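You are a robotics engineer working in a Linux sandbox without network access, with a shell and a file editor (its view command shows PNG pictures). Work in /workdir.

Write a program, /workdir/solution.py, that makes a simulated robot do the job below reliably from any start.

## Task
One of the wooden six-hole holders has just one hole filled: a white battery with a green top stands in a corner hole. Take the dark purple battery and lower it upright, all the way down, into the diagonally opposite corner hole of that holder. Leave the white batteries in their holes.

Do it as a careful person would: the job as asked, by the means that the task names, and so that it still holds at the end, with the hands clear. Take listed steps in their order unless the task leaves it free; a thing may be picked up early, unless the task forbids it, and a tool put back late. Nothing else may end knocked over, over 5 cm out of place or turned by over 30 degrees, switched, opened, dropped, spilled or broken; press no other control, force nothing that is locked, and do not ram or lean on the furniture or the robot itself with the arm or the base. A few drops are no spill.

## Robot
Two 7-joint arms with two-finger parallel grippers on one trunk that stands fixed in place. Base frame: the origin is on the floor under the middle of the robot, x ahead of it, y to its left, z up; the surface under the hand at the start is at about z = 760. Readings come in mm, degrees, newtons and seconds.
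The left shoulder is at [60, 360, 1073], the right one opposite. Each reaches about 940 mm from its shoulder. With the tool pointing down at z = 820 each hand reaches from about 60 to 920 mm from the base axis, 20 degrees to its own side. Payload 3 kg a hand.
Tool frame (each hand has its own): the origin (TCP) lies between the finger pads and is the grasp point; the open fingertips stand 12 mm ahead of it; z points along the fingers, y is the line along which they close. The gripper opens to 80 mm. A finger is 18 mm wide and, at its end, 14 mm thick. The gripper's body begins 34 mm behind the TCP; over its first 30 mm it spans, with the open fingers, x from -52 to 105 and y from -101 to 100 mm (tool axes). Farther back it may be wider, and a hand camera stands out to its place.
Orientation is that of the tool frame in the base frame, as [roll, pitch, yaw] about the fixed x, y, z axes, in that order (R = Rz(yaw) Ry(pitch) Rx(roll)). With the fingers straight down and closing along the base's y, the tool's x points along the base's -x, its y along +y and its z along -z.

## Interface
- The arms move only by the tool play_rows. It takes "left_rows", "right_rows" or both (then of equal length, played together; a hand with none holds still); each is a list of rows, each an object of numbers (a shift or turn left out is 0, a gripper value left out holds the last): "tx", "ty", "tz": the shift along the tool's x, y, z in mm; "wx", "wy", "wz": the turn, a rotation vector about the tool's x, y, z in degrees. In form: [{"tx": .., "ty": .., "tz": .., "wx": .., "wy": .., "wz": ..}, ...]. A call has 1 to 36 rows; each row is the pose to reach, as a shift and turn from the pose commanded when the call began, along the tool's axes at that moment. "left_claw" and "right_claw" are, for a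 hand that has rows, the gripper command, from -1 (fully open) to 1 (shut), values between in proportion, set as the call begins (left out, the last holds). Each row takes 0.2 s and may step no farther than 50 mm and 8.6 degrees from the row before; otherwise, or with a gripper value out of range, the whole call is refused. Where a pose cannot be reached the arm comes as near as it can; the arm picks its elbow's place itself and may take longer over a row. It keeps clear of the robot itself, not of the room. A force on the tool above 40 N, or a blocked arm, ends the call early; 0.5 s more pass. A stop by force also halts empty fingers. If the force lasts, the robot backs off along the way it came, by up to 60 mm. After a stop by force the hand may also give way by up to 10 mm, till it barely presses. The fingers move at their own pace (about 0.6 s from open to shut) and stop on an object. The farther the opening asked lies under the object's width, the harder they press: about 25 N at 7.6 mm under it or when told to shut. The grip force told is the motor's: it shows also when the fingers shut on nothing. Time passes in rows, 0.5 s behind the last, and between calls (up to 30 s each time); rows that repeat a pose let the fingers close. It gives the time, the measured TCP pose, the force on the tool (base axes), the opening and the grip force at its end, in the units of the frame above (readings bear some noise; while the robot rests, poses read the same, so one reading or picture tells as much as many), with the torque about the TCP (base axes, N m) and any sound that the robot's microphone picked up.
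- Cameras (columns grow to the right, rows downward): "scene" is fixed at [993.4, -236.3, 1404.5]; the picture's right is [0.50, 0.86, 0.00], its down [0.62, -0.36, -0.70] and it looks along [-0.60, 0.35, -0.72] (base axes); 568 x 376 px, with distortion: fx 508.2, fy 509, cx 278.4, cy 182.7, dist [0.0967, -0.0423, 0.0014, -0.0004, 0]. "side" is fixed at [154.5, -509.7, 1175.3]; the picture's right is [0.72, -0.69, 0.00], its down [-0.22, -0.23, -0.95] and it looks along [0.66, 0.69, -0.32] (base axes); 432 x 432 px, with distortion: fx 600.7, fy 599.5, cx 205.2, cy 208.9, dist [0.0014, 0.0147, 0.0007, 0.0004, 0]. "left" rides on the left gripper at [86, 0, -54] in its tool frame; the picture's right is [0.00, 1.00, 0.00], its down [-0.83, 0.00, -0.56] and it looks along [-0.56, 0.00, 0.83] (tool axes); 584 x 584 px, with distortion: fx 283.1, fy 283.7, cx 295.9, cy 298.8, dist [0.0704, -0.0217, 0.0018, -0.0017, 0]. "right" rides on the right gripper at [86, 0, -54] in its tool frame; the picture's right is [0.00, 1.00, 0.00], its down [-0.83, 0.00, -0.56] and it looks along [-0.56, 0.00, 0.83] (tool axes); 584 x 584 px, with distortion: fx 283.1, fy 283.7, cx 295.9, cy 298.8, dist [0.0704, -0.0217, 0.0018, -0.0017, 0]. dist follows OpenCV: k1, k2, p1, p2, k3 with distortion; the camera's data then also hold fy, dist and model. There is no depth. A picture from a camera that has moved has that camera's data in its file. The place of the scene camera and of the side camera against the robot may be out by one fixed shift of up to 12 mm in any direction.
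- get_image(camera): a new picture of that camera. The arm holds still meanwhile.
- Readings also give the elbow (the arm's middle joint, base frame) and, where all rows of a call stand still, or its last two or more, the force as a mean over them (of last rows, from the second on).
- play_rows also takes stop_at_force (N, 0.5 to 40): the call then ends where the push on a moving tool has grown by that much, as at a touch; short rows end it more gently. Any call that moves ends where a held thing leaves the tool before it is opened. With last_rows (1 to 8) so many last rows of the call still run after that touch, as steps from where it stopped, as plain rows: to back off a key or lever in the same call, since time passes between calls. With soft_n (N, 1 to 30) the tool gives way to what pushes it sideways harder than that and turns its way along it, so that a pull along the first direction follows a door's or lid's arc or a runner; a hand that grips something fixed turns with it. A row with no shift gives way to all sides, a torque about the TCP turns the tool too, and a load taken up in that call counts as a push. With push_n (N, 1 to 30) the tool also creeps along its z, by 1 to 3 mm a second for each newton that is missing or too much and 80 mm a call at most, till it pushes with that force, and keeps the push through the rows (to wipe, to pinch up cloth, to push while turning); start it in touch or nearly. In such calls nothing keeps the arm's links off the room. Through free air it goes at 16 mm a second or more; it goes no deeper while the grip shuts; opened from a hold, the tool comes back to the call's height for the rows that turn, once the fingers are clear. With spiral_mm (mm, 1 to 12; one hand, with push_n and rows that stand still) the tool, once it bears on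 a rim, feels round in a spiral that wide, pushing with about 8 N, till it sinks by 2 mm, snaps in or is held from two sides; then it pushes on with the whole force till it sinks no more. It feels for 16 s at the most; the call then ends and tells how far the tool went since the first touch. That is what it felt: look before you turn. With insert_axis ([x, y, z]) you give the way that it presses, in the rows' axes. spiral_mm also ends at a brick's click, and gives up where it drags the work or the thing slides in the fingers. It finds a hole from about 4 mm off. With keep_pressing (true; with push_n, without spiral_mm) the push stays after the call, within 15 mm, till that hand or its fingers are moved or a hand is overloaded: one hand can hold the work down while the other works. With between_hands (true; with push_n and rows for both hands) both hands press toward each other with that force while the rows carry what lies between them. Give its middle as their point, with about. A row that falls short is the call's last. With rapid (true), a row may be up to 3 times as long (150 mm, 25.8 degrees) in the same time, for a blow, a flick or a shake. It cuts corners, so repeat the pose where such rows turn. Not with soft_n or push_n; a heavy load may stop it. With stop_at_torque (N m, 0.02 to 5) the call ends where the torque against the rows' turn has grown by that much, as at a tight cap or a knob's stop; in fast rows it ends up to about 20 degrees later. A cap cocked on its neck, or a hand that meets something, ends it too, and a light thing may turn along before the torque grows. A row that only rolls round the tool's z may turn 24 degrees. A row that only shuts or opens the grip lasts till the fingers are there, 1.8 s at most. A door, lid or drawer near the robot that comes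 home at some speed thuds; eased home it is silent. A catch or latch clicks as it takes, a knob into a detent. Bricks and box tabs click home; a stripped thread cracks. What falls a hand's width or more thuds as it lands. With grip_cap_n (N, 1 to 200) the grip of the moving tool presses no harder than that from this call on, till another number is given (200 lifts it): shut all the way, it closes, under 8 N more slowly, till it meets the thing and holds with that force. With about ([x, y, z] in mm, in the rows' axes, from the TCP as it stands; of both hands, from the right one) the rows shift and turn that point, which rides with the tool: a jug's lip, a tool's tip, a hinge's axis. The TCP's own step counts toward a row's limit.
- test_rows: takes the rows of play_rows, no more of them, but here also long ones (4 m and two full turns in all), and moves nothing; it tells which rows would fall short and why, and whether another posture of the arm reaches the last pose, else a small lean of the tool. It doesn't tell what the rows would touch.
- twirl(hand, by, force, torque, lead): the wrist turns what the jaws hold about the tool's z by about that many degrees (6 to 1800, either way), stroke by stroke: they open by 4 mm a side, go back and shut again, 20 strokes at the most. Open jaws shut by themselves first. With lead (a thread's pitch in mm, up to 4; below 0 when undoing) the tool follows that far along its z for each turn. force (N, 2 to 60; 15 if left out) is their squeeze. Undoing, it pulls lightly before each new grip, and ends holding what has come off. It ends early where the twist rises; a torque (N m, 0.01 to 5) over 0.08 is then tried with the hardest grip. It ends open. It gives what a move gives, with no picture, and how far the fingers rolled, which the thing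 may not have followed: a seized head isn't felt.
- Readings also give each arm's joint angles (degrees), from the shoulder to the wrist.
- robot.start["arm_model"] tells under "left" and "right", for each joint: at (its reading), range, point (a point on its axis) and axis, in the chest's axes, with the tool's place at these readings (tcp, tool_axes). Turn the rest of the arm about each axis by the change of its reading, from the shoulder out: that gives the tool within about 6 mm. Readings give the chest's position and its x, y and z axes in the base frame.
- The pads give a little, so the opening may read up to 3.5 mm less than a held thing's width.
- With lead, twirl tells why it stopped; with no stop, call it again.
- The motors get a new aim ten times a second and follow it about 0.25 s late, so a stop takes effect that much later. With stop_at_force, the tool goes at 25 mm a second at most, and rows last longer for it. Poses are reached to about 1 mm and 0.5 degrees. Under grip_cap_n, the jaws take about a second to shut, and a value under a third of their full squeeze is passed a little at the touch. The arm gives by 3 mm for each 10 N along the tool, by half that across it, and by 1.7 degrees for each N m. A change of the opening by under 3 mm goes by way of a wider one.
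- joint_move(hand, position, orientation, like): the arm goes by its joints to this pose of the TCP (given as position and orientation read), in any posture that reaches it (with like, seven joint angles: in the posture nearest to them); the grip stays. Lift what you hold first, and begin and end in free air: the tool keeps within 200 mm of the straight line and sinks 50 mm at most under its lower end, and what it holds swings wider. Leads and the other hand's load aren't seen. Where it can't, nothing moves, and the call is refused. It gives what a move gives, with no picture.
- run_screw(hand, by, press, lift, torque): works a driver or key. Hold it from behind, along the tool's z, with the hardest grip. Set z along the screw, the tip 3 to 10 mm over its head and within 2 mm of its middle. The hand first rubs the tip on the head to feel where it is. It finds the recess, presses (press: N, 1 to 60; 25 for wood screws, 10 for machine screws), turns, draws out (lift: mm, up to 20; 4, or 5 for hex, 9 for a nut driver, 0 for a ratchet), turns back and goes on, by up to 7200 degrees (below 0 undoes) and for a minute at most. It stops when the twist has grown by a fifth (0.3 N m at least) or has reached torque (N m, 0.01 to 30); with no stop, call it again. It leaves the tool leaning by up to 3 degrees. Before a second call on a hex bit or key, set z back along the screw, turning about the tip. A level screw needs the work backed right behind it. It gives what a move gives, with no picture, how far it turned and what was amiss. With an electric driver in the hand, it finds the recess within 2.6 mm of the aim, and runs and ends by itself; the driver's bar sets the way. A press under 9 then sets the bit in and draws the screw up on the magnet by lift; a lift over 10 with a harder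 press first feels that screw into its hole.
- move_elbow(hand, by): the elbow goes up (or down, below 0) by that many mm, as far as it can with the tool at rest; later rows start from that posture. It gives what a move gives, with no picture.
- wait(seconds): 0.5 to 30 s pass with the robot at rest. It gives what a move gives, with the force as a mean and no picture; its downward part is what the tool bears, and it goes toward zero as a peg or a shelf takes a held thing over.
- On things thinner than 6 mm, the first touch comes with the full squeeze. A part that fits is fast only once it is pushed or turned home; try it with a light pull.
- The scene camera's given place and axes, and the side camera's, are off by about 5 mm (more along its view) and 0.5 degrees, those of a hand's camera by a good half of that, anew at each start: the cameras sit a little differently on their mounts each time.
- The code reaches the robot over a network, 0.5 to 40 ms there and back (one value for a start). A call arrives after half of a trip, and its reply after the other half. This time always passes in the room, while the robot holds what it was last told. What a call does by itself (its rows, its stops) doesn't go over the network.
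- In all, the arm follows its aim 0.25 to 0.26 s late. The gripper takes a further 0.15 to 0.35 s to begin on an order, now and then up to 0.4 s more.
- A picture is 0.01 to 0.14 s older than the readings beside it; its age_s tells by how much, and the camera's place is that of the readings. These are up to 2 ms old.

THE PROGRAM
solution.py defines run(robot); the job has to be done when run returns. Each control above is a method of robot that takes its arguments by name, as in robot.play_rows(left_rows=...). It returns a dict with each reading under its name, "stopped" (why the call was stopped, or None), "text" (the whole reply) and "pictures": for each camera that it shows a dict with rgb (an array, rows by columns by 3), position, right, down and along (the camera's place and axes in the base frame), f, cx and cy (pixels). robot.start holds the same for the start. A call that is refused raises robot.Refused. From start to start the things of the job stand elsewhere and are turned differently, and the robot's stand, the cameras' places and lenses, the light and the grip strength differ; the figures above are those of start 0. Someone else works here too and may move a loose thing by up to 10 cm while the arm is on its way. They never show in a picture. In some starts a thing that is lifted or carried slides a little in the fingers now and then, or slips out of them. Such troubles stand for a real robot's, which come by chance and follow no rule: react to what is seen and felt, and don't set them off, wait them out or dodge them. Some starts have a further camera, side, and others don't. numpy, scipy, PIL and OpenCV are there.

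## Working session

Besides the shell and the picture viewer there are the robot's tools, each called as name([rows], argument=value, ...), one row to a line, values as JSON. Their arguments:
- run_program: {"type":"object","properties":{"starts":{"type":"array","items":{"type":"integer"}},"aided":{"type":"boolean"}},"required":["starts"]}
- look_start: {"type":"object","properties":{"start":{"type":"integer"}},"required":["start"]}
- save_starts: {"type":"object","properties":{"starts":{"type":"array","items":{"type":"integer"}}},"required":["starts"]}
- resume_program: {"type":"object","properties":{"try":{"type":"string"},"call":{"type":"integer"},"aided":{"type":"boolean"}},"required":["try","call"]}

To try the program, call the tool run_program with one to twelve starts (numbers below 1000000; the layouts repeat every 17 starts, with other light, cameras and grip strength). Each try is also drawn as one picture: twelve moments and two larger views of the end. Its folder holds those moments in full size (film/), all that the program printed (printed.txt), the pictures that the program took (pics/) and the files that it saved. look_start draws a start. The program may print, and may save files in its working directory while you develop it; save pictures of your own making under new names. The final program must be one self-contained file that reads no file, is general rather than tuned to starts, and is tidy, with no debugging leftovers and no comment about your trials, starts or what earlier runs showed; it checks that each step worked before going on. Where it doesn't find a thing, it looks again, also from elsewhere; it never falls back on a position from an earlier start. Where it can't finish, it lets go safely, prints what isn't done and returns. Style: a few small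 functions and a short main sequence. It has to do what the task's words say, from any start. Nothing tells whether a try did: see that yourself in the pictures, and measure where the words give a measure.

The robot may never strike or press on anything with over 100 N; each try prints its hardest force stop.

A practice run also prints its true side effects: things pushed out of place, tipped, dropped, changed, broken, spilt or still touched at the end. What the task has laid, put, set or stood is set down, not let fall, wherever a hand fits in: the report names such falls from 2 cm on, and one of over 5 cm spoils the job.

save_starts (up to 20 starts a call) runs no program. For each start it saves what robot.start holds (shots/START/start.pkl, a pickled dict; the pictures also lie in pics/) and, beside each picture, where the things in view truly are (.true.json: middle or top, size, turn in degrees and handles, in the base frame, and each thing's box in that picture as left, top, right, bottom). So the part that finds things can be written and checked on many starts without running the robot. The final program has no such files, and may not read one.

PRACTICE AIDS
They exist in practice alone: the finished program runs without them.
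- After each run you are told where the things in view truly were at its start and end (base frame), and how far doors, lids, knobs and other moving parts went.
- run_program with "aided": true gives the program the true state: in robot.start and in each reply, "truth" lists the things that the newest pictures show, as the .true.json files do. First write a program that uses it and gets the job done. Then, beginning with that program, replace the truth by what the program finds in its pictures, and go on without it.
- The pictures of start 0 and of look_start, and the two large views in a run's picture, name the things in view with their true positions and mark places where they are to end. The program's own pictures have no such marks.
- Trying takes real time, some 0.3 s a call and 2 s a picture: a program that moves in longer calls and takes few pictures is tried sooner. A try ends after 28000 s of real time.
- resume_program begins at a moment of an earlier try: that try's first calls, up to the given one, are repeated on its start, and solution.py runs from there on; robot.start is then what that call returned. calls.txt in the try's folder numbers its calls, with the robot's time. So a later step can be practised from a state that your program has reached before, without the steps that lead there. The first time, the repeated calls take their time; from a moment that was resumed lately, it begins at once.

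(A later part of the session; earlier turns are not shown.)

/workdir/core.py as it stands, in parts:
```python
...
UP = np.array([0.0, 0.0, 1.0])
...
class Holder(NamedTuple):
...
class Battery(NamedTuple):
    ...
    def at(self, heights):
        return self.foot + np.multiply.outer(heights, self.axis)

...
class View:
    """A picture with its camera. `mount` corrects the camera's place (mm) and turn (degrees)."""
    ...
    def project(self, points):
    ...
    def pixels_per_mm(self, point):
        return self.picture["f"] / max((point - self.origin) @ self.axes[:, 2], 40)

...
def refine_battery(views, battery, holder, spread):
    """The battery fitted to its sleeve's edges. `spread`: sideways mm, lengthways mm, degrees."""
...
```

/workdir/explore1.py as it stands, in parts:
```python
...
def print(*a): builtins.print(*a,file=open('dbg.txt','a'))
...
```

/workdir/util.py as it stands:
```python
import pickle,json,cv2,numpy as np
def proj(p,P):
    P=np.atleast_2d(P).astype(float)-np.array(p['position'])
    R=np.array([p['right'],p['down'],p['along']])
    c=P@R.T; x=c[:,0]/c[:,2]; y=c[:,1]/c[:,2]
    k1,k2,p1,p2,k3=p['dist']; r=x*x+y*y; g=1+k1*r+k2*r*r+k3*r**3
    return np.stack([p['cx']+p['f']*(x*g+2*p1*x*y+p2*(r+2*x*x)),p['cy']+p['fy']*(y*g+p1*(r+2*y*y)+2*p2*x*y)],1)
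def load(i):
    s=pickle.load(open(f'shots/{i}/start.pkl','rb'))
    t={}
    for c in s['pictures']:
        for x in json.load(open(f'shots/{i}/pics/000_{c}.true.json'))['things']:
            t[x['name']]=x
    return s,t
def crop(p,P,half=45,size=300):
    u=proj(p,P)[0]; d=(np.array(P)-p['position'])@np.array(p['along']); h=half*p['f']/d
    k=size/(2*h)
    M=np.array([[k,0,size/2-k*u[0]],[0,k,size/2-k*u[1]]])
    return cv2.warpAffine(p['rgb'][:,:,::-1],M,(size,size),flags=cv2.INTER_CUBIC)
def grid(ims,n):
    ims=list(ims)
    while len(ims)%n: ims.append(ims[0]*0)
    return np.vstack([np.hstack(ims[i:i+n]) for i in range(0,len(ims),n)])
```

```bash
cd /workdir; cut -c1-170 runs/007_start1/dbg.txt | head -70
```

```text
spot_holder H(goal[825.5  -29.25 790.  ] yaw90.0)
  mv l 3.1 [481.4, 360.0, 1049.8] [-180.0, 0.1, -180.0] F [-0.3, -0.1, -0.2] w 80.4 0.0  
  mv r 6.4 [780.6, -25.5, 886.8] [179.9, 0.0, -155.2] F [-0.4, -1.6, -1.0] w 80.0 0.1  
  pic 0 right TRUE [840.0, -13.0, 816.0] 0 [824.0, -25.0, 763.0]
  mv r 9.6 [837.7, -35.6, 889.3] [-166.8, 7.3, -93.8] F [0.3, -0.2, 0.4] w 80.0 0.1  
  pic 1 right TRUE [840.0, -13.0, 816.0] 0 [824.0, -25.0, 763.0]
  mv r 12.3 [839.6, -30.7, 888.6] [-167.0, -7.3, -35.7] F [0.1, 0.0, 0.0] w 80.0 0.0  
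  pic 2 right TRUE [840.0, -13.0, 816.0] 0 [824.0, -25.0, 763.0]
  mv r 15.2 [811.7, -6.6, 887.9] [179.8, -9.9, 25.4] F [0.0, 1.1, -0.2] w 80.0 0.1  
  pic 3 right TRUE [840.0, -13.0, 816.0] 0 [824.0, -25.0, 763.0]
calibrate (H(goal[823.79 -25.19 788.42] yaw89.9) [ 0.67 -1.39 -0.52 -0.   -0.02 -0.  ] 0.51)
best_battery (B([841.59 -13.75 788.42] ax[0. 0. 1.] lean0.0) 0.62)
best_battery (B([839.84 -12.79 788.67] ax[0.   0.01 1.  ] lean0.4) 0.66)
locate_battery B([839.84 -12.79 788.67] ax[0.   0.01 1.  ] lean0.4)
survey (H(goal[823.79 -25.19 788.42] yaw89.9) (-0.21 0.64) B([839.84 -12.79 788.67] ax[0.   0.01 1.  ] lean0.4))
plan_grip ([839.93 -12.51 833.02] (24.01 20 -180.00))
  mv r 18.5 [811.6, -6.7, 888.1] [179.8, -9.9, 25.3] F [0.2, 0.5, -0.3] w 28.3 0.1  
  mv r 19.6 [839.8, -12.8, 887.4] [-180.0, -20.1, 24.1] F [-0.4, -0.2, -1.0] w 28.3 0.1  
  mv r 20.7 [839.9, -11.9, 862.9] [-180.0, -20.2, 24.2] F [0.4, -0.5, 0.4] w 28.3 0.0  
  pic 4 right TRUE [840.0, -13.0, 816.0] 0 [824.0, -25.0, 763.0]
top_in_place True
  mv r 22.8 [840.9, -13.3, 831.7] [-180.0, -20.2, 24.2] F [0.2, 0.7, 0.6] w 28.3 0.0 4 
  pic 5 right TRUE [840.0, -13.0, 816.0] 0 [824.0, -25.0, 763.0]
top_in_place True
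  mv r 25.0 [840.9, -13.3, 831.6] [-180.0, -20.2, 24.2] F [0.9, 0.6, 0.0] w 13.6 33.9  
  mv r 26.3 [841.2, -12.3, 843.4] [-180.0, -20.1, 24.2] F [0.4, -0.2, -0.2] w 13.6 34.3 5 
  pic 6 right TRUE [841.0, -12.0, 827.0] 0 [824.0, -25.0, 763.0]
best_battery (B([840.44 -12.64 800.47] ax[0.   0.01 1.  ] lean0.4) 0.72)
best_battery (B([840.44 -12.64 800.47] ax[0.   0.01 1.  ] lean0.4) 0.72)
watch_held (H(goal[824.08 -25.42 788.42] yaw90.0) B([840.87 -12.63 800.54] ax[-0. -0.  1.] lean0.3))
  mv r 28.5 [822.9, -25.7, 844.6] [-180.0, -20.1, 24.2] F [0.2, -0.3, 0.3] w 13.6 34.6 5 
  pic 7 right TRUE [822.0, -26.0, 828.0] 0 [824.0, -25.0, 763.0]
best_battery (B([822.57 -26.03 801.74] ax[-0. -0.  1.] lean0.3) 0.75)
best_battery (B([822.57 -26.03 801.74] ax[-0. -0.  1.] lean0.3) 0.75)
watch_held (H(goal[824.15 -25.5  788.42] yaw90.0) B([823.   -26.03 801.89] ax[-0.01 -0.01  1.  ] lean0.7))
  mv r 30.1 [824.8, -24.5, 833.8] [-180.0, -20.1, 24.2] F [0.0, 0.5, -0.3] w 13.6 34.0 5 
  pic 8 right TRUE [824.0, -25.0, 818.0] 0 [824.0, -25.0, 763.0]
best_battery (B([824.9  -24.83 791.09] ax[-0.01 -0.01  1.  ] lean0.7) 0.72)
best_battery (B([824.9  -24.83 791.09] ax[-0.01 -0.01  1.  ] lean0.7) 0.72)
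watch_held (H(goal[824.08 -25.39 788.42] yaw90.0) B([826.21 -24.   791.14] ax[-0.04 -0.02  1.  ] lean2.7))
  mv r 31.3 [823.4, -26.4, 833.8] [-180.0, -20.2, 24.2] F [0.4, 0.1, 0.7] w 13.6 33.6 5 
  pic 9 right TRUE [823.0, -26.0, 818.0] 0 [824.0, -25.0, 763.0]
best_battery (B([821.41 -27.42 791.09] ax[0.04 0.01 1.  ] lean2.2) 0.67)
best_battery (B([824.88 -25.87 791.15] ax[-0.04 -0.02  1.  ] lean2.8) 0.65)
watch_held (H(goal[823.93 -25.31 788.42] yaw90.0) B([823.26 -26.46 791.71] ax[-0.01 -0.01  1.  ] lean0.7))
  mv r 32.5 [823.5, -25.3, 833.2] [-180.0, -20.1, 24.2] F [-0.2, -0.2, 0.0] w 13.6 34.3 5 
  pic 10 right TRUE [823.0, -26.0, 817.0] 0 [824.0, -25.0, 763.0]
best_battery (B([823.29 -25.39 791.11] ax[-0.01 -0.01  1.  ] lean0.6) 0.68)
best_battery (B([823.29 -25.39 791.11] ax[-0.01 -0.01  1.  ] lean0.6) 0.68)
watch_held (H(goal[824.06 -25.13 788.42] yaw90.0) B([823.37 -25.55 790.74] ax[-0.01 -0.    1.  ] lean0.6))
  mv r 33.7 [823.6, -25.6, 834.2] [-180.0, -20.2, 24.2] F [0.1, 0.2, 0.0] w 13.6 34.3 5 
  pic 11 right TRUE [823.0, -26.0, 818.0] 0 [824.0, -25.0, 763.0]
best_battery (B([823.54 -25.82 791.74] ax[-0.01 -0.    1.  ] lean0.7) 0.72)
best_battery (B([823.54 -25.82 791.74] ax[-0.01 -0.    1.  ] lean0.7) 0.72)
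watch_held (H(goal[823.95 -25.14 788.42] yaw90.0) B([823.37 -25.63 791.65] ax[-0.01 -0.01  1.  ] lean0.6))
  mv r 34.9 [823.5, -25.6, 834.1] [-180.0, -20.1, 24.2] F [-0.8, -0.2, 0.2] w 13.6 33.9  
  mv r 40.7 [823.6, -25.5, 805.1] [-180.0, -20.1, 24.2] F [0.7, -0.6, 0.6] w 13.6 34.2 4 stopped in row 26 (right hand): the force on the tool changed by as much as
lower None
  mv r 43.0 [823.6, -25.5, 805.1] [-180.0, -20.1, 24.2] F [-0.9, -0.7, 0.2] w 28.6 0.1  
  mv r 45.5 [823.2, -25.0, 890.9] [-180.0, -20.1, 23.8] F [1.0, 0.3, 0.5] w 28.6 0.0  
  mv r 47.8 [823.2, -24.8, 891.1] [-180.0, -20.1, 23.7] F [-0.5, -0.5, -0.5] w 79.8 0.0  
  mv l 48.7 [481.7, 360.0, 1049.4] [-180.0, 0.0, -180.0] F [0.4, 0.2, -0.1] w 80.4 0.1  
  mv r 49.8 [810.3, -7.7, 888.4] [179.8, -10.0, 24.7] F [-0.4, 0.2, 0.1] w 79.8 0.1  
  pic 12 right TRUE [823.0, -26.0, 788.0] 0 [824.0, -25.0, 763.0]
  mv r 52.7 [839.3, -31.6, 887.4] [-167.0, -7.3, -35.9] F [0.6, 0.1, -1.1] w 79.8 0.1  
  pic 13 right TRUE [823.0, -26.0, 788.0] 0 [824.0, -25.0, 763.0]
  mv r 55.4 [834.8, -34.4, 887.5] [-166.9, 7.4, -94.3] F [0.1, -0.5, 1.4] w 79.8 0.1  
  pic 14 right TRUE [823.0, -26.0, 788.0] 0 [824.0, -25.0, 763.0]
  mv r 58.5 [779.8, -21.6, 888.1] [179.8, 0.0, -155.1] F [0.0, -0.5, 0.5] w 79.8 0.1  
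  pic 15 right TRUE [823.0, -26.0, 788.0] 0 [824.0, -25.0, 763.0]
```

```bash
cd /workdir; grep -n -B4 -A3 SETBACK runs/007_start5/dbg.txt | cut -c1-170; grep -E "watch_held|TRUE|stopped" runs/007_start5/dbg.txt | sed -n 5,22p | cut -c1-150; cat > t4.py <<'E'
from util import *
import core
from core import *
np.set_printoptions(suppress=True,precision=2,linewidth=200)
def overlay(V,B,H,spread,half=32,size=440):
    rec=[]
    f=core.find_edges
    def g(view,pts,out,reach,level):
        r=f(view,pts,out,reach,level); rec.append((view.project(pts),r)); return r
    core.find_edges=g
    b=refine_battery([V],B,H,spread); core.find_edges=f
    P=B.at(22); u=V.project(P); k=size/(2*half*V.pixels_per_mm(P))
    M=np.array([[k,0,size/2-k*u[0]],[0,k,size/2-k*u[1]]])
    im=cv2.warpAffine(V.picture['rgb'][:,:,::-1],M,(size,size),flags=cv2.INTER_CUBIC); im=cv2.convertScaleAbs(im,alpha=1.5)
    px,(fo,n,va)=rec[-1]
    for a,c,v in zip(px,fo,va):
        cv2.circle(im,np.int32(M@[*a,1]).tolist(),1,(0,255,255),-1); cv2.circle(im,np.int32(M@[*c,1]).tolist(),1,(0,255,0) if v else (0,0,255),-1)
    return im,b
if __name__=='__main__':
    L=pickle.load(open('runs/007_start1/log.pkl','rb'))
    mount=np.array([0.67,-1.39,-0.52,0,-0.02,0]); H=Holder(np.array([838.8,4.8,788.42]),np.pi/2,2)
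    ims=[]
    for k,foot in ((6,[840.44,-12.64,800.47]),(7,[822.57,-26.03,801.74]),(8,[824.9,-24.83,791.09]),(10,[823.29,-25.39,791.11])):
        im,b=overlay(View(L[k][1],mount),Battery(np.array(foot),UP),H,(0.6,4,1.5)); ims.append(im); print(b)
    cv2.imwrite('v/c.png',grid(ims,4))
E
python3 t4.py
```

```text
55-  mv l 44.5 [709.8, 194.7, 889.4] [-180.0, -0.1, -13.0] F [0.5, 0.1, 0.3] w 28.2 0.0  
56-  mv l 47.0 [709.8, 194.6, 889.4] [-180.0, -0.1, -13.0] F [-0.4, -0.3, -0.1] w 80.1 0.1  
57-  mv r 47.9 [478.3, -359.3, 1050.5] [-180.0, 0.0, 180.0] F [0.3, 0.3, -0.1] w 79.9 0.0  
58-  mv l 49.0 [766.2, 217.9, 894.1] [179.9, -10.1, -11.6] F [-0.1, -0.5, 0.0] w 80.1 0.0  
59:survey SETBACK the arm did not get to its viewpoint
60-  mv l 51.2 [766.2, 217.9, 894.2] [179.9, -10.2, -11.6] F [0.7, 0.3, 0.0] w 28.3 0.1  
61-  mv l 52.1 [765.5, 217.0, 892.9] [179.9, -10.2, -11.6] F [0.7, 0.4, 0.2] w 28.3 0.0  
62-  mv l 54.6 [765.5, 217.0, 893.0] [179.9, -10.2, -11.6] F [0.3, -0.3, 0.4] w 80.1 0.1  
  pic 4 left TRUE [728.0, 206.0, 816.0] 0 [712.0, 194.0, 763.0]
  pic 5 left TRUE [728.0, 206.0, 816.0] 0 [712.0, 194.0, 763.0]
  pic 6 left TRUE [728.0, 206.0, 816.0] 1 [712.0, 194.0, 763.0]
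watch_held (H(goal[711.03 193.96 790.38] yaw90.1) B([727.98 205.85 792.11] ax[-0.01 -0.    1.  ] lean0.4))
  pic 7 left TRUE [728.0, 207.0, 826.0] 1 [712.0, 194.0, 763.0]
watch_held (H(goal[710.93 193.9  790.38] yaw90.1) B([727.2  206.99 801.98] ax[ 0. -0.  1.] lean0.2))
  pic 8 left TRUE [712.0, 192.0, 826.0] 1 [712.0, 194.0, 763.0]
watch_held (H(goal[711.08 194.05 790.38] yaw90.1) B([711.23 192.48 801.62] ax[-0.01 -0.01  1.  ] lean0.5))
  pic 9 left TRUE [712.0, 194.0, 818.0] 1 [712.0, 194.0, 763.0]
watch_held (H(goal[710.97 194.2  790.38] yaw90.1) B([711.42 193.89 793.1 ] ax[-0.01 -0.    1.  ] lean0.4))
  pic 10 left TRUE [712.0, 194.0, 818.0] 1 [712.0, 194.0, 763.0]
watch_held (H(goal[711.   194.12 790.38] yaw90.1) B([711.33 193.88 792.94] ax[-0.01 -0.    1.  ] lean0.5))
  mv l 40.3 [709.7, 195.0, 816.9] [-180.0, -0.1, -13.0] F [-0.1, -0.4, 0.5] w 13.1 34.7 4 stopped in row 28 (left hand): the force on the tool changed
  pic 11 scene TRUE [711.0, 195.0, 788.0] 0 [711.0, 194.0, 763.0]
  pic 12 side TRUE [711.0, 195.0, 788.0] 0 [711.0, 194.0, 763.0]
  pic 13 left TRUE [711.0, 195.0, 788.0] 0 [711.0, 194.0, 763.0]
  pic 14 left TRUE [711.0, 195.0, 788.0] 0 [711.0, 194.0, 763.0]
  pic 15 left TRUE [711.0, 195.0, 788.0] 0 [711.0, 194.0, 763.0]
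Battery(foot=array([840.73, -12.67, 800.18]), axis=array([-0.01, -0.  ,  1.  ]))
Battery(foot=array([823.1 , -26.03, 802.16]), axis=array([-0.01, -0.01,  1.  ]))
Battery(foot=array([826.49, -23.86, 791.93]), axis=array([-0.04, -0.02,  1.  ]))
Battery(foot=array([823.57, -25.44, 791.29]), axis=array([-0.01, -0.  ,  1.  ]))
```

View /workdir/v/c.png

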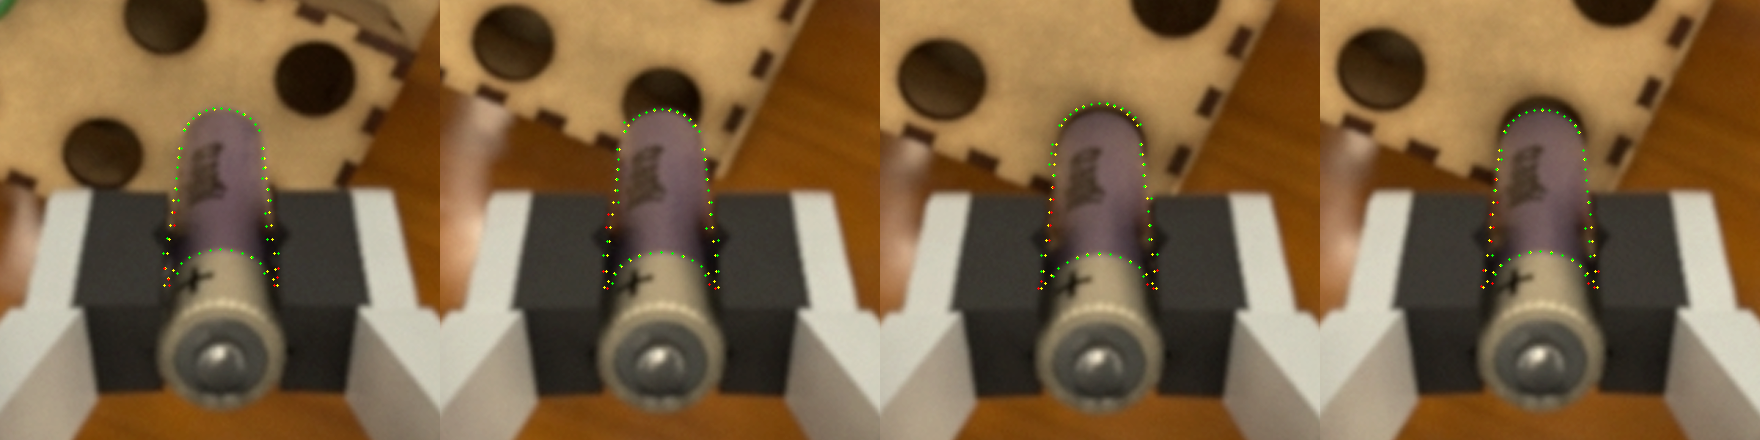

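```bash
cd /workdir && cat core.py
```

```text
"""Lower the purple battery into the corner hole diagonally opposite the green-topped one.

A hand camera circles the holder, which also calibrates that camera. The battery is gripped near
its top, lined up with the hole by sight, lowered under a force limit and checked once released.
Lengths are in mm, in the base frame.
"""
from typing import NamedTuple

import cv2
import numpy as np
from scipy.ndimage import label
from scipy.optimize import least_squares
from scipy.spatial.transform import Rotation as Rot

UP = np.array([0.0, 0.0, 1.0])
TABLE_Z = 760.0

HOLDER_HEIGHT = 30.0
HOLDER_HALF_SIZE = np.array([45.0, 30.0])
HOLE_GRID = np.array([[x, y, 0.0] for y in (-15, 15) for x in (-30, 0, 30)])
HOLE_RADIUS = 7.7
HOLE_DEPTH = 27.0

BATTERY_LENGTH = 50.5
BATTERY_RADIUS = 7.1
SLEEVE_START = 1.0
SLEEVE_END = 39.5
SEATED_HEIGHT = BATTERY_LENGTH - HOLE_DEPTH

WRIST_REACH = 709.0
WRIST_BEHIND_TCP = 207.0
WRIST_BESIDE_TCP = 88.0
FINGERTIP_AHEAD = 12.0
FINGER_HALF_WIDTH = 9.0
FINGER_THICKNESS = 14.0
FULL_OPENING = 80.0
GRIP_OPENING = 28.0

CARRY_CLEARANCE = 12.0
HOVER_CLEARANCE = 3.0
ATTEMPTS = 8


class Setback(Exception):
    """A step did not work out, so the scene has to be looked at afresh."""


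def unit(vectors):
    return vectors / np.linalg.norm(vectors, axis=-1, keepdims=True)


def ring(count):
    """Level unit vectors spread evenly round a circle."""
    angles = np.arange(count) * 2 * np.pi / count
    return np.stack([np.cos(angles), np.sin(angles), np.zeros(count)], axis=-1)


def square_to(axis, toward):
    """The unit vector at right angles to `axis` that comes nearest to `toward`."""
    return unit(toward - (toward @ axis) * axis + 1e-9)


class Holder(NamedTuple):
    centre: np.ndarray  # of the top face
    yaw: float
    green: int  # index of the hole with the green-topped battery

    @property
    def holes(self):
        return self.centre + Rot.from_euler("z", self.yaw).apply(HOLE_GRID)

    @property
    def goal(self):
        return self.holes[5 - self.green]

    def hides(self, points):
        """Which points lie inside the holder's box."""
        local = Rot.from_euler("z", -self.yaw).apply(points - self.centre)
        return (abs(local[:, :2]) < HOLDER_HALF_SIZE).all(axis=1) & (local[:, 2] < -1.5)


class Battery(NamedTuple):
    foot: np.ndarray
    axis: np.ndarray

    def at(self, heights):
        return self.foot + np.multiply.outer(heights, self.axis)

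    @property
    def lean(self):
        return np.degrees(np.arccos(np.clip(self.axis[2], -1, 1)))


# ---------------------------------------------------------------- pictures

def sample(image, pixels):
    """Image values at an array of pixel positions; zero outside the picture."""
    grid = pixels.reshape(-1, pixels.shape[-2], 2).astype(np.float32)
    return cv2.remap(image, grid, None, cv2.INTER_LINEAR).reshape(pixels.shape[:-1] + image.shape[2:])


class View:
    """A picture with its camera. `mount` corrects the camera's place (mm) and turn (degrees)."""

    def __init__(self, picture, mount=(0,) * 6):
        self.picture = picture
        self.rgb = cv2.GaussianBlur(picture["rgb"].astype(np.float32), (0, 0), 0.7)
        red, green, blue = np.log(self.rgb + 8).transpose(2, 0, 1)
        self.dark = -(red + green) / 2
        self.warm = red - blue
        self.purple = red + blue - 2 * green
        self.green = ((green - red > -0.04) & (self.purple < -0.22)).astype(np.float32)
        self.remount(mount)

    def remount(self, mount):
        axes = np.array([self.picture[name] for name in ("right", "down", "along")], float).T
        self.origin = self.picture["position"] + axes @ mount[:3]
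        self.axes = axes @ Rot.from_rotvec(mount[3:], degrees=True).as_matrix()
        return self

    def project(self, points):
        camera = self.picture
        local = (points - self.origin) @ self.axes
        x, y = np.moveaxis(np.clip(local[..., :2] / np.maximum(local[..., 2:], 1), -1.6, 1.6), -1, 0)
        k1, k2, p1, p2, k3 = camera.get("dist", np.zeros(5))
        r2 = x * x + y * y
        gain = 1 + r2 * (k1 + r2 * (k2 + r2 * k3))
        u = x * gain + 2 * p1 * x * y + p2 * (r2 + 2 * x * x)
        v = y * gain + 2 * p2 * x * y + p1 * (r2 + 2 * y * y)
        return np.stack([camera["cx"] + camera["f"] * u, camera["cy"] + camera.get("fy", camera["f"]) * v], axis=-1)

    def pixels_per_mm(self, point):
        return self.picture["f"] / max((point - self.origin) @ self.axes[:, 2], 40)

    def sleeve_mask(self, wood):
        """Pixels coloured like the purple sleeve, judged against the holder's wood."""
        purple, warm = self.purple - wood[0], self.warm - wood[1]
        mask = (purple > 0.26) & (warm > -1.0) & (warm < -0.15)
        return cv2.morphologyEx(mask.astype(np.uint8), cv2.MORPH_OPEN, np.ones((3, 3)))


def find_edges(view, points, outward, reach, level):
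    """Search across an outline for the colour edge at which the map `level` falls.

    Gives the pixels found, the search directions and which of them are valid."""
    pixels = view.project(points)
    normals = unit(view.project(points + 0.1 * outward) - pixels + 1e-9)
    reach = max(reach * view.pixels_per_mm(points[0]), 1.5)
    steps = np.arange(-reach - 2, reach + 2.01, 0.25)
    lines = pixels[:, None] + steps[:, None] * normals[:, None]
    rgb, values = sample(view.rgb, lines), sample(level, lines)
    fall = values[:, :-16] - values[:, 16:]
    contrast = np.linalg.norm(rgb[:, 10:-6] - rgb[:, 6:-10], axis=2)
    best = np.argmax(contrast * (fall > 0.6 * fall.max(axis=1, keepdims=True)), axis=1)[:, None]
    weight = np.maximum(contrast - 0.7 * np.take_along_axis(contrast, best, 1), 0)
    weight *= abs(np.arange(contrast.shape[1]) - best) <= 6
    offsets = weight @ steps[8:-8] / (weight.sum(axis=1) + 1e-9)
    valid = (fall.max(axis=1) > 0.12) & (rgb.sum(axis=2).min(axis=1) > 0)
    return pixels + offsets[:, None] * normals, normals, valid


def fit_outline(views, outline, spread, level):
    """Find the changes, about `spread` in size, that lay `outline(view, changes)` on edges.

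    Gives the changes and the share of the outline that then meets an edge."""
    def misses(changes):
        return np.concatenate([((view.project(outline(view, changes)[0]) - found) * normals).sum(axis=1)[valid]
                               for view, (found, normals, valid) in zip(views, edges)])

    changes = np.zeros(len(spread))
    for reach in (4.0, 2.5, 1.5, 1.0):
        edges = [find_edges(view, *outline(view, changes), reach, getattr(view, level)) for view in views]
        changes = least_squares(lambda c: np.r_[misses(c), c / spread], changes, x_scale=spread,
                                loss=lambda z: robust_loss(z, len(spread)), f_scale=0.45 * reach, max_nfev=20).x
    return changes, np.sum(abs(misses(changes)) < 1.2) / sum(len(valid) for _, _, valid in edges)


def robust_loss(squares, priors):
    """Cauchy loss with its derivatives; the last `priors` terms stay quadratic."""
    loss = np.array([np.log1p(squares), 1 / (1 + squares), -1 / (1 + squares) ** 2])
    loss[:, -priors:] = squares[-priors:], np.ones(priors), np.zeros(priors)
    return loss


# ---------------------------------------------------------------- the holder

def hole_map(view, grid, step):
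    """How much each place of a level grid looks like a dark hole in light wood."""
    pixels = view.project(grid)
    dark, warm = sample(view.dark, pixels), sample(view.warm, pixels)
    disc, patch = (cv2.GaussianBlur(dark, (0, 0), sigma / step) for sigma in (3.0, 1.2))
    index = np.dstack(np.meshgrid(np.arange(grid.shape[1]), np.arange(grid.shape[0])))
    around = np.sort([sample(patch, index + spoke[:2] * 11 / step) for spoke in ring(8)], axis=0)
    seen = cv2.erode((dark < 0).astype(np.uint8), np.ones((9, 9)))
    return (disc - around[-3]) * seen * (cv2.GaussianBlur(warm, (0, 0), 8 / step) > 0.3)


def green_tops(view, holes):
    """For each hole, how surely (0 to 1) a green-topped battery stands in it."""
    cap = np.concatenate([6 * ring(12) + UP * (SEATED_HEIGHT - below) for below in (1, 6)])
    return np.clip(4 * sample(view.green, view.project(holes[:, None] + cap)).mean(axis=1), 0, 1)


def grids_through(spots):
    """Every placing of the hole grid that has two neighbouring holes on two of the spots."""
    for first, second in np.argwhere(abs(np.linalg.norm(spots[:, None] - spots, axis=2) - 30) < 4):
        dx, dy, _ = spots[second] - spots[first]
        middle, yaw = (spots[first] + spots[second]) / 2, np.arctan2(dy, dx)
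        for along, across, turn in (15, 15, 0), (-15, 15, 0), (0, 0, np.pi / 2), (0, 30, np.pi / 2):
            yield Holder(middle + Rot.from_euler("z", yaw).apply([along, across, 0]), yaw + turn, 0)


def detect_holder(view, centre, span, step=1.5):
    """The holder within `span` of `centre` whose only green top is in a corner, or None."""
    xs, ys = (np.arange(middle - half, middle + half, step) for middle, half in zip(centre, span))
    grid = np.stack(np.broadcast_arrays(xs[None], ys[:, None], centre[2]), axis=-1)
    dark = hole_map(view, grid, step)
    peaks = (dark == cv2.dilate(dark, np.ones((9, 9)))) & (dark > 0.2)
    spots = grid[peaks][np.argsort(-dark[peaks])[:80]]
    empty = np.clip(cv2.dilate(dark, np.ones((3, 3))) / 0.45, 0, 1)
    rated = []
    for holder in grids_through(spots):
        green = green_tops(view, holder.holes)
        score = np.maximum(sample(empty, (holder.holes - grid[0, 0])[:, :2] / step), green).sum()
        if score > 4.5:
            rated.append((score, holder, green))
    rated.sort(key=lambda entry: -entry[0])
    for rank, (_, holder, green) in enumerate(rated):
        outranked = any(np.linalg.norm(holder.centre - other.centre) < 60 for _, other, _ in rated[:rank])
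        corner = int(np.argmax(green))
        if not outranked and (green > 0.6).sum() == 1 and corner not in (1, 4):
            return Holder(holder.centre, holder.yaw + np.pi * (corner > 2), min(corner, 5 - corner))
    return None


def refine_holder(view, holder, height_spread=1e-3):
    """The holder fitted to its hole rims in one view, or None if they are not there."""
    spokes = np.tile(ring(24), (6, 1))

    def changed(changes):
        return Holder(holder.centre + changes[:3], holder.yaw + changes[3], holder.green)

    def rims(_, changes):
        return np.repeat(changed(changes).holes, 24, axis=0) + (HOLE_RADIUS + changes[4]) * spokes, spokes

    changes, share = fit_outline([view], rims, np.array([10, 10, height_spread, 0.2, 0.3]), "dark")
    return changed(changes) if share > 0.36 else None


def calibrate(views, sightings, mount):
    """The holder and the camera mount that explain all sightings, and the worst miss in pixels."""
    seen = [view.project(sighting.holes) for view, sighting in zip(views, sightings)]

    def misses(p):
        holes = Holder(p[:3], p[3], 0).holes
        return np.ravel([view.remount(p[4:]).project(holes) - pixels for view, pixels in zip(views, seen)])

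    last = sightings[-1]
    p = least_squares(lambda p: np.r_[misses(p), p[4:7] / 10, p[7:] / 0.8], np.r_[last.centre, last.yaw, mount]).x
    return Holder(p[:3], p[3], last.green), p[4:], abs(misses(p)).max()


def wood_colour(views, holder):
    """The purpleness and warmth of the holder's top, as a reference for the colour cast."""
    holes = holder.holes
    between = (holes[[0, 1, 3, 4, 0, 1, 2]] + holes[[1, 2, 4, 5, 3, 4, 5]]) / 2
    return [np.median([sample(getattr(view, level), view.project(between)) for view in views])
            for level in ("purple", "warm")]


# ---------------------------------------------------------------- the battery

def draw_sleeve(view, battery, holder):
    """The pixels that the battery's purple sleeve would cover."""
    drawn = np.zeros(view.dark.shape, np.uint8)
    heights = np.linspace(SLEEVE_START, SLEEVE_END, 39)
    heights = heights[~holder.hides(battery.at(heights))]
    if len(heights) == 0:
        return drawn
    sight = view.origin - battery.foot
    front = square_to(battery.axis, sight)
    rim = BATTERY_RADIUS * ring(16) @ [front, np.cross(battery.axis, front), battery.axis]
    near_end = (SLEEVE_END, BATTERY_LENGTH) if sight @ battery.axis > 0 else (0, SLEEVE_START)
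    for ends, value in (heights[[0, -1]], 1), (np.array(near_end), 0):
        corners = view.project(battery.at(ends)[:, None] + rim).reshape(-1, 2)
        cv2.fillConvexPoly(drawn, cv2.convexHull(np.int32(corners * 16)), value, shift=4)
    return drawn


def best_battery(views, wood, holder, candidates):
    """The candidate whose sleeve best covers the purple in the views, and that overlap (0 to 1)."""
    middle = np.mean([battery.at(SLEEVE_END / 2) for battery in candidates], axis=0)
    both, either = np.zeros(len(candidates)), np.ones(len(candidates))
    for view in views:
        near = np.zeros(view.dark.shape, np.uint8)
        cv2.circle(near, np.int32(view.project(middle)).tolist(), int(35 * view.pixels_per_mm(middle)), 1, -1)
        mask = view.sleeve_mask(wood) & near
        for index, battery in enumerate(candidates):
            drawn = draw_sleeve(view, battery, holder)
            both[index] += cv2.countNonZero(drawn & mask)
            either[index] += cv2.countNonZero(drawn | mask)
    return candidates[int(np.argmax(both / either))], np.max(both / either)


def refine_battery(views, battery, holder, spread):
    """The battery fitted to its sleeve's edges. `spread`: sideways mm, lengthways mm, degrees."""
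    first = square_to(battery.axis, views[-1].origin - battery.foot)
    basis = np.array([first, np.cross(battery.axis, first), battery.axis])
    turns = np.linspace(-1.2, 1.2, 13)
    angles = np.r_[turns, turns, np.full(12, np.pi / 2), np.full(12, -np.pi / 2)]
    heights = np.r_[np.repeat([SLEEVE_START, SLEEVE_END], 13), np.tile(np.linspace(3, SLEEVE_END - 2, 12), 2)]
    ends = np.r_[np.full(13, -1), np.ones(13), np.zeros(24)]
    shown = ~holder.hides(battery.at(heights))

    def changed(changes):
        axis = unit(battery.axis + np.radians(changes[3:]) @ basis[:2])
        return Battery(battery.at(SLEEVE_END) + changes[:3] @ basis - SLEEVE_END * axis, axis)

    def sleeve(view, changes):
        guess = changed(changes)
        sight = view.origin - guess.foot
        front = square_to(guess.axis, sight)
        seen = angles * np.arccos(min(BATTERY_RADIUS / (sight @ front), 0.9)) / (np.pi / 2)
        spokes = np.outer(np.cos(seen), front) + np.outer(np.sin(seen), np.cross(guess.axis, front))
        across = np.sign(sight @ guess.axis) * -ends + (ends == 0)
        return (guess.at(heights) + BATTERY_RADIUS * spokes)[shown], (spokes * across[:, None])[shown]

    changes, _ = fit_outline(views, sleeve, np.array(spread, float)[[0, 0, 1, 2, 2]], "purple")
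    return changed(changes)


def sleeve_middle(views, wood, holder, step=3.0):
    """The middle of the place round the holder that looks purple from the most sides, or None."""
< truncated lines 335-367 >
...ientation(angles):
    """The tool turned to (heading, tilt outward from straight down, roll about the fingers)."""
    return Rot.from_euler("ZYZ", [angles[0], 180 - angles[1], angles[2]], degrees=True)


class Arm:
    """One arm with its gripper and camera; it keeps track of the pose last commanded."""

    def __init__(self, robot, side):
        model = robot.start["arm_model"][side]
        self.robot, self.side, self.reply = robot, side, robot.start
        self.shoulder = np.add(model["point"][0], robot.start["chest position"])
        self.roll_way = -np.sign(np.dot(model["axis"][6], model["tool_axes"][2]))
        self.position, self.rotation = self.measured()
        self.angles = np.zeros(3)
        self.mount = np.zeros(6)
        self.held = None  # the battery in tool axes

    def reading(self, name):
        return self.reply[f"{self.side}_{name}"]

    def measured(self):
        return np.array(self.reading("position")), Rot.from_euler("xyz", self.reading("orientation"), degrees=True)

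    def look(self):
        return View(self.robot.get_image(camera=self.side)["pictures"][self.side], self.mount)

    def play(self, rows, **options):
        self.reply = self.robot.play_rows(**{f"{self.side}_rows": rows}, **options)
        return self.reply["stopped"]

    def move(self, position, angles=None, step=30.0, **options):
        """Go in a straight line, `step` mm a row. True if nothing stopped the move."""
        angles = self.angles if angles is None else np.array(angles, float)
        slack = (orientation(self.angles).inv() * self.rotation).as_rotvec(degrees=True)
        turn = abs(angles - self.angles).sum() + np.linalg.norm(slack)
        count = int(max(np.linalg.norm(position - self.position) / step, turn / 7)) + 1
        path = [(self.position + t * (position - self.position), self.angles + t * (angles - self.angles), (1 - t) * slack)
                for t in np.r_[1:count + 1, count] / count]
        for first in range(0, len(path), 36):
            if not self.follow(path[first:first + 36], options):
                return False
        return True

    def follow(self, path, options):
        poses = [(position, orientation(angles) * Rot.from_rotvec(slack, degrees=True)) for position, angles, slack in path]
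        back = self.rotation.inv()
        rows = [np.r_[back.apply(position - self.position), (back * rotation).as_rotvec(degrees=True)]
                for position, rotation in poses]
        stopped = self.play([dict(zip(("tx", "ty", "tz", "wx", "wy", "wz"), row.tolist())) for row in rows], **options)
        position, rotation = self.measured()
        gaps = [np.linalg.norm(position - p) + np.degrees((rotation.inv() * r).magnitude()) for p, r in poses]
        if not stopped and gaps[-1] < 4:
            (self.position, self.rotation), self.angles = poses[-1], path[-1][1]
            return True
        self.position, self.rotation, self.angles = position, rotation, path[int(np.argmin(gaps))][1]
        return False

    def shift(self, offset, **options):
        return self.move(self.position + offset, **options)

    def open_to(self, width):
        self.play([{"tz": 0.0}] * 6, **{f"{self.side}_claw": 1 - 2 * width / FULL_OPENING})

    def grips(self):
        return abs(self.reading("grip_width") - 2 * BATTERY_RADIUS) < 4.5

    def heading_to(self, point):
        return np.degrees(np.arctan2(point[1] - self.shoulder[1], point[0] - self.shoulder[0]))

    def can_reach(self, position, angles):
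        fingers = orientation(angles).apply(UP)
        span = position - WRIST_BEHIND_TCP * fingers - self.shoulder
        return np.linalg.norm(span - WRIST_BESIDE_TCP * square_to(fingers, span)) < WRIST_REACH

    def hover(self, position, angles):
        """Go as near to a pose in free air as the arm's reach allows."""
        inward = square_to(UP, self.shoulder - position)
        places = [position + back * inward for back in range(0, 500, 5)]
        if not self.move(next((p for p in places if self.can_reach(p, angles)), places[-1]), angles):
            raise Setback("the arm did not get to its viewpoint")

    def park(self):
        if self.position[2] < TABLE_Z + 140:
            self.shift(UP * (TABLE_Z + 140 - self.position[2]), step=15)
        self.move(np.array([self.shoulder[0] + 420, self.shoulder[1], TABLE_Z + 290]), (0, 0, 0))

    def take_hold(self, battery):
        position, rotation = self.measured()
        self.held = Battery(rotation.inv().apply(battery.foot - position), rotation.inv().apply(battery.axis))

    def carried(self):
        """Where the held battery is now, unless it has moved in the fingers."""
        position, rotation = self.measured()
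        return Battery(position + rotation.apply(self.held.foot), rotation.apply(self.held.axis))


# ---------------------------------------------------------------- looking

def spot_holder(pictures):
    """The holder's rough place in any of the pictures, or None."""
    for rise in 0, 40, -40:
        for name in sorted(pictures):
            holder = detect_holder(View(pictures[name]), (650, 0, TABLE_Z + HOLDER_HEIGHT + rise), (450, 750))
            if holder:
                return holder
    return None


def search_holder(robot, arms):
    """Look for the holder with the fixed cameras, then with each hand from several places."""
    for arm in arms:
        arm.park()
    holder = spot_holder({name: robot.get_image(camera=name)["pictures"][name]
                          for name in robot.start["pictures"] if name not in ("left", "right")})
    for arm in arms:
        for ahead, aside in (560, 0.4), (680, 0.3), (640, 1.0), (380, 0.5):
            if holder:
                return holder
            arm.hover(np.array([ahead, aside * arm.shoulder[1], TABLE_Z + 240]), (0, 0, 0))
            holder = spot_holder({arm.side: arm.look().picture})
        arm.park()
    if not holder:
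        raise Setback("the holder with one green-topped battery is not in sight")
    return holder


def circle_holder(arm, holder, distance):
    """Views of the holder from four sides, each with the holder as seen in it (or None)."""
    stations = [(0, 0), (15, 60), (15, 120), (10, 180)]
    for tilt, roll in stations[::-1] if abs(arm.angles[2]) > 90 else stations:
        angles = (arm.heading_to(holder.centre), tilt, roll * arm.roll_way)
        camera_side = square_to(UP, orientation(angles).apply([1, 0, 0]))
        arm.hover(holder.centre + distance * (0.4 * camera_side + UP), angles)
        view = arm.look()
        sighting = detect_holder(view, holder.centre, (170, 170))
        sighting = sighting and refine_holder(view, sighting, height_spread=10)
        holder = sighting or holder
        yield view, sighting


def survey(arm, holder):
    """Calibrate the hand camera on the holder. Gives the holder, its wood's colour and the battery."""
    for distance in 100, 130, 190:
        views, sightings = zip(*circle_holder(arm, holder, distance))
        seen = [(view, sighting) for view, sighting in zip(views, sightings) if sighting]
        if not seen:
            break
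        holder = seen[-1][1]
        if len(seen) < 3:
            continue
        fitted, mount, miss = calibrate(*zip(*seen), arm.mount)
        if miss > 1.2:
            continue
        holder, arm.mount = fitted, mount
        views = [view.remount(mount) for view in views]
        wood = wood_colour(views, holder)
        battery = locate_battery(views, wood, holder)
        if battery:
            return holder, wood, battery
    raise Setback("the holder and the purple battery were not both seen clearly")


def watch_held(arm, holder, wood):
    """Look at the holder and at the battery in the fingers, in which it may have slid or swung."""
    view = arm.look()
    moved = refine_holder(view, holder)
    if not moved or np.linalg.norm(moved.centre - holder.centre) > 3:
        found = detect_holder(view, holder.centre, (150, 150))
        moved = found and refine_holder(view, found) or moved
    if not arm.grips() or not moved:
        raise Setback("the holder is out of sight" if arm.grips() else "the battery slipped out")
    expected, closing = arm.carried(), arm.rotation.apply([0, 1, 0])
    candidates = []
    for swing in 0, -5, 5, -10, 10, -20, 20:
        turn = Rot.from_rotvec(swing * closing, degrees=True)
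        foot, axis = arm.position + turn.apply(expected.foot - arm.position), turn.apply(expected.axis)
        candidates += [Battery(foot - slide * axis, axis) for slide in range(-4, 20, 2)]
    battery, overlap = best_battery([view], wood, moved, candidates)
    if overlap < best_battery([view], wood, moved, [expected])[1] + 0.08:
        battery = expected
    battery = refine_battery([view], battery, moved, (0.6, 4, 1.5))
    arm.take_hold(battery)
    return moved, battery


# ---------------------------------------------------------------- handling

def fingertip_drop(tilt):
    """How far the lowest corner of a fingertip lies below the TCP."""
    return FINGERTIP_AHEAD * np.cos(np.radians(tilt)) + FINGER_HALF_WIDTH * abs(np.sin(np.radians(tilt)))


def finger_room(grip, angles, holder):
    """The gap between the open fingers and the green-topped battery."""
    green = holder.holes[holder.green] + UP * SEATED_HEIGHT
    along, across, _ = abs(Rot.from_euler("z", -angles[0], degrees=True).apply(green - grip))
    beside = np.hypot(max(along - FINGER_HALF_WIDTH, 0), max(across - GRIP_OPENING / 2 - FINGER_THICKNESS, 0))
    return max(beside - BATTERY_RADIUS, grip[2] - fingertip_drop(angles[1]) - green[2])


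def plan_grip(arm, holder, battery):
    """The least tilted grip near the battery's top that reaches both it and the goal."""
    for swivel in 0, 20, 40, 60:
        for tilt in range(0, 50, 2):
            angles = (arm.heading_to(battery.foot) + swivel * arm.roll_way, tilt, 180 * arm.roll_way)
            height = HOLE_DEPTH + fingertip_drop(tilt) + 3
            grip = battery.at(height)
            if arm.can_reach(grip, angles) and arm.can_reach(holder.goal + UP * (height - HOLE_DEPTH), angles):
                if finger_room(grip, angles, holder) > 2:
                    return grip, angles
                break
    raise Setback("there is no way to grip the battery and reach the goal")


def pick(arm, holder, wood, battery):
    """Grip the standing battery, making sure on the way in that it is still there."""
    grip, angles = plan_grip(arm, holder, battery)
    arm.open_to(GRIP_OPENING)
    arm.hover(np.r_[grip[:2], arm.position[2]], angles)
    arm.move(grip + UP * 30, step=15)
    if not top_in_place(arm.look(), wood, battery):
        raise Setback("the battery is no longer where it was")
    if not arm.move(grip, step=5, stop_at_force=4):
        raise Setback("the fingers met something on the way down")
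    if not top_in_place(arm.look(), wood, battery):
        raise Setback("the battery is not between the fingers")
    arm.open_to(0)
    if not arm.grips():
        raise Setback("the fingers did not close on the battery")
    arm.take_hold(battery)
    arm.held.foot[1] = 0


def carry_height(battery, holder):
    """How high above the holder the battery's foot has to travel to the goal."""
    way = np.linspace(battery.foot, holder.goal, 30) - holder.holes[holder.green]
    passes_green = np.hypot(way[:, 0], way[:, 1]).min() < 2 * BATTERY_RADIUS + 6
    return CARRY_CLEARANCE + SEATED_HEIGHT * passes_green


def line_up(arm, holder, wood):
    """Bring the battery's foot upright just over the goal, looking after every move."""
    battery, nudges = arm.carried(), 0
    for _ in range(16):
        offset, angles = holder.goal - battery.foot, arm.angles.copy()
        gap, height = np.hypot(*offset[:2]), -offset[2]
        swing = np.degrees(np.arcsin(battery.axis @ square_to(UP, arm.rotation.apply([1, 0, 0]))))
        wanted = carry_height(battery, holder) if gap > 4 or abs(swing) > 3 else HOVER_CLEARANCE
        if height < wanted / 2:
            offset = UP * (wanted - height)
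        elif abs(swing) > 3:
            angles[1] += swing
            offset = (arm.rotation.as_matrix() - orientation(angles).as_matrix()) @ arm.held.foot
        elif gap > 4:
            offset[2] = max(wanted - height, 0)
        elif height > wanted + 3 or (gap > 0.5 and nudges < 4):
            offset[2], nudges = wanted - height, nudges + 1
        else:
            return holder
        arm.move(arm.position + offset, angles, step=4, stop_at_force=5)
        holder, battery = watch_held(arm, holder, wood)
    raise Setback("the battery could not be lined up with the hole")


def lower(arm, holder, wood):
    """Lower the battery to the bottom of the goal; from the rim, back off and aim again."""
    for touches in range(10):
        holder = line_up(arm, holder, wood)
        arm.shift(0.2 * touches * ring(5)[2 * touches % 5] * (touches > 1))
        bottom = holder.goal[2] - HOLE_DEPTH
        arm.shift(UP * (bottom - 3 - arm.carried().foot[2]), step=1.25, stop_at_force=4)
        if not arm.grips():
            raise Setback("the battery slipped out")
        if arm.carried().foot[2] < holder.goal[2] - 5:
            if arm.carried().foot[2] > bottom + 2:
                arm.shift(UP * (bottom - 2 - arm.carried().foot[2]), step=1.25, stop_at_force=10)
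            arm.held = None
            return
        holder, _ = watch_held(arm, holder, wood)
    raise Setback("the battery would not enter the hole")


def let_go(arm):
    """Set down whatever is still held, open the fingers and rise clear."""
    if arm.held and arm.grips():
        arm.shift(UP * (TABLE_Z - 5 - arm.carried().foot[2]), step=1.5, stop_at_force=4)
    arm.held = None
    arm.open_to(GRIP_OPENING)
    arm.shift(UP * max(TABLE_Z + 130 - arm.position[2], 0), step=10)
    arm.open_to(FULL_OPENING)


def is_seated(battery, holder):
    offset = battery.foot - (holder.goal - UP * HOLE_DEPTH)
    return np.hypot(*offset[:2]) < 4 and offset[2] < 3 and battery.lean < 6


def run(robot):
    arms = [Arm(robot, side) for side in ("left", "right")]
    holder, arm = spot_holder(robot.start["pictures"]), arms[0]
    for attempts_left in reversed(range(ATTEMPTS + 1)):
        try:
            rough, holder = holder or search_holder(robot, arms), None
            arm, idle = sorted(arms, key=lambda each: np.linalg.norm(rough.goal - each.shoulder))
            idle.park()
            holder, wood, battery = survey(arm, rough)
            if is_seated(battery, holder):
                print("Done: the purple battery is seated in the corner opposite the green-topped one.")
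                break
            if attempts_left:
                pick(arm, holder, wood, battery)
                lower(arm, holder, wood)
        except (Setback, robot.Refused) as setback:
            print(f"Setback: {setback}.")
        let_go(arm)
    else:
        print("Not done: the purple battery is not seated in its hole.")
    arm.park()
```

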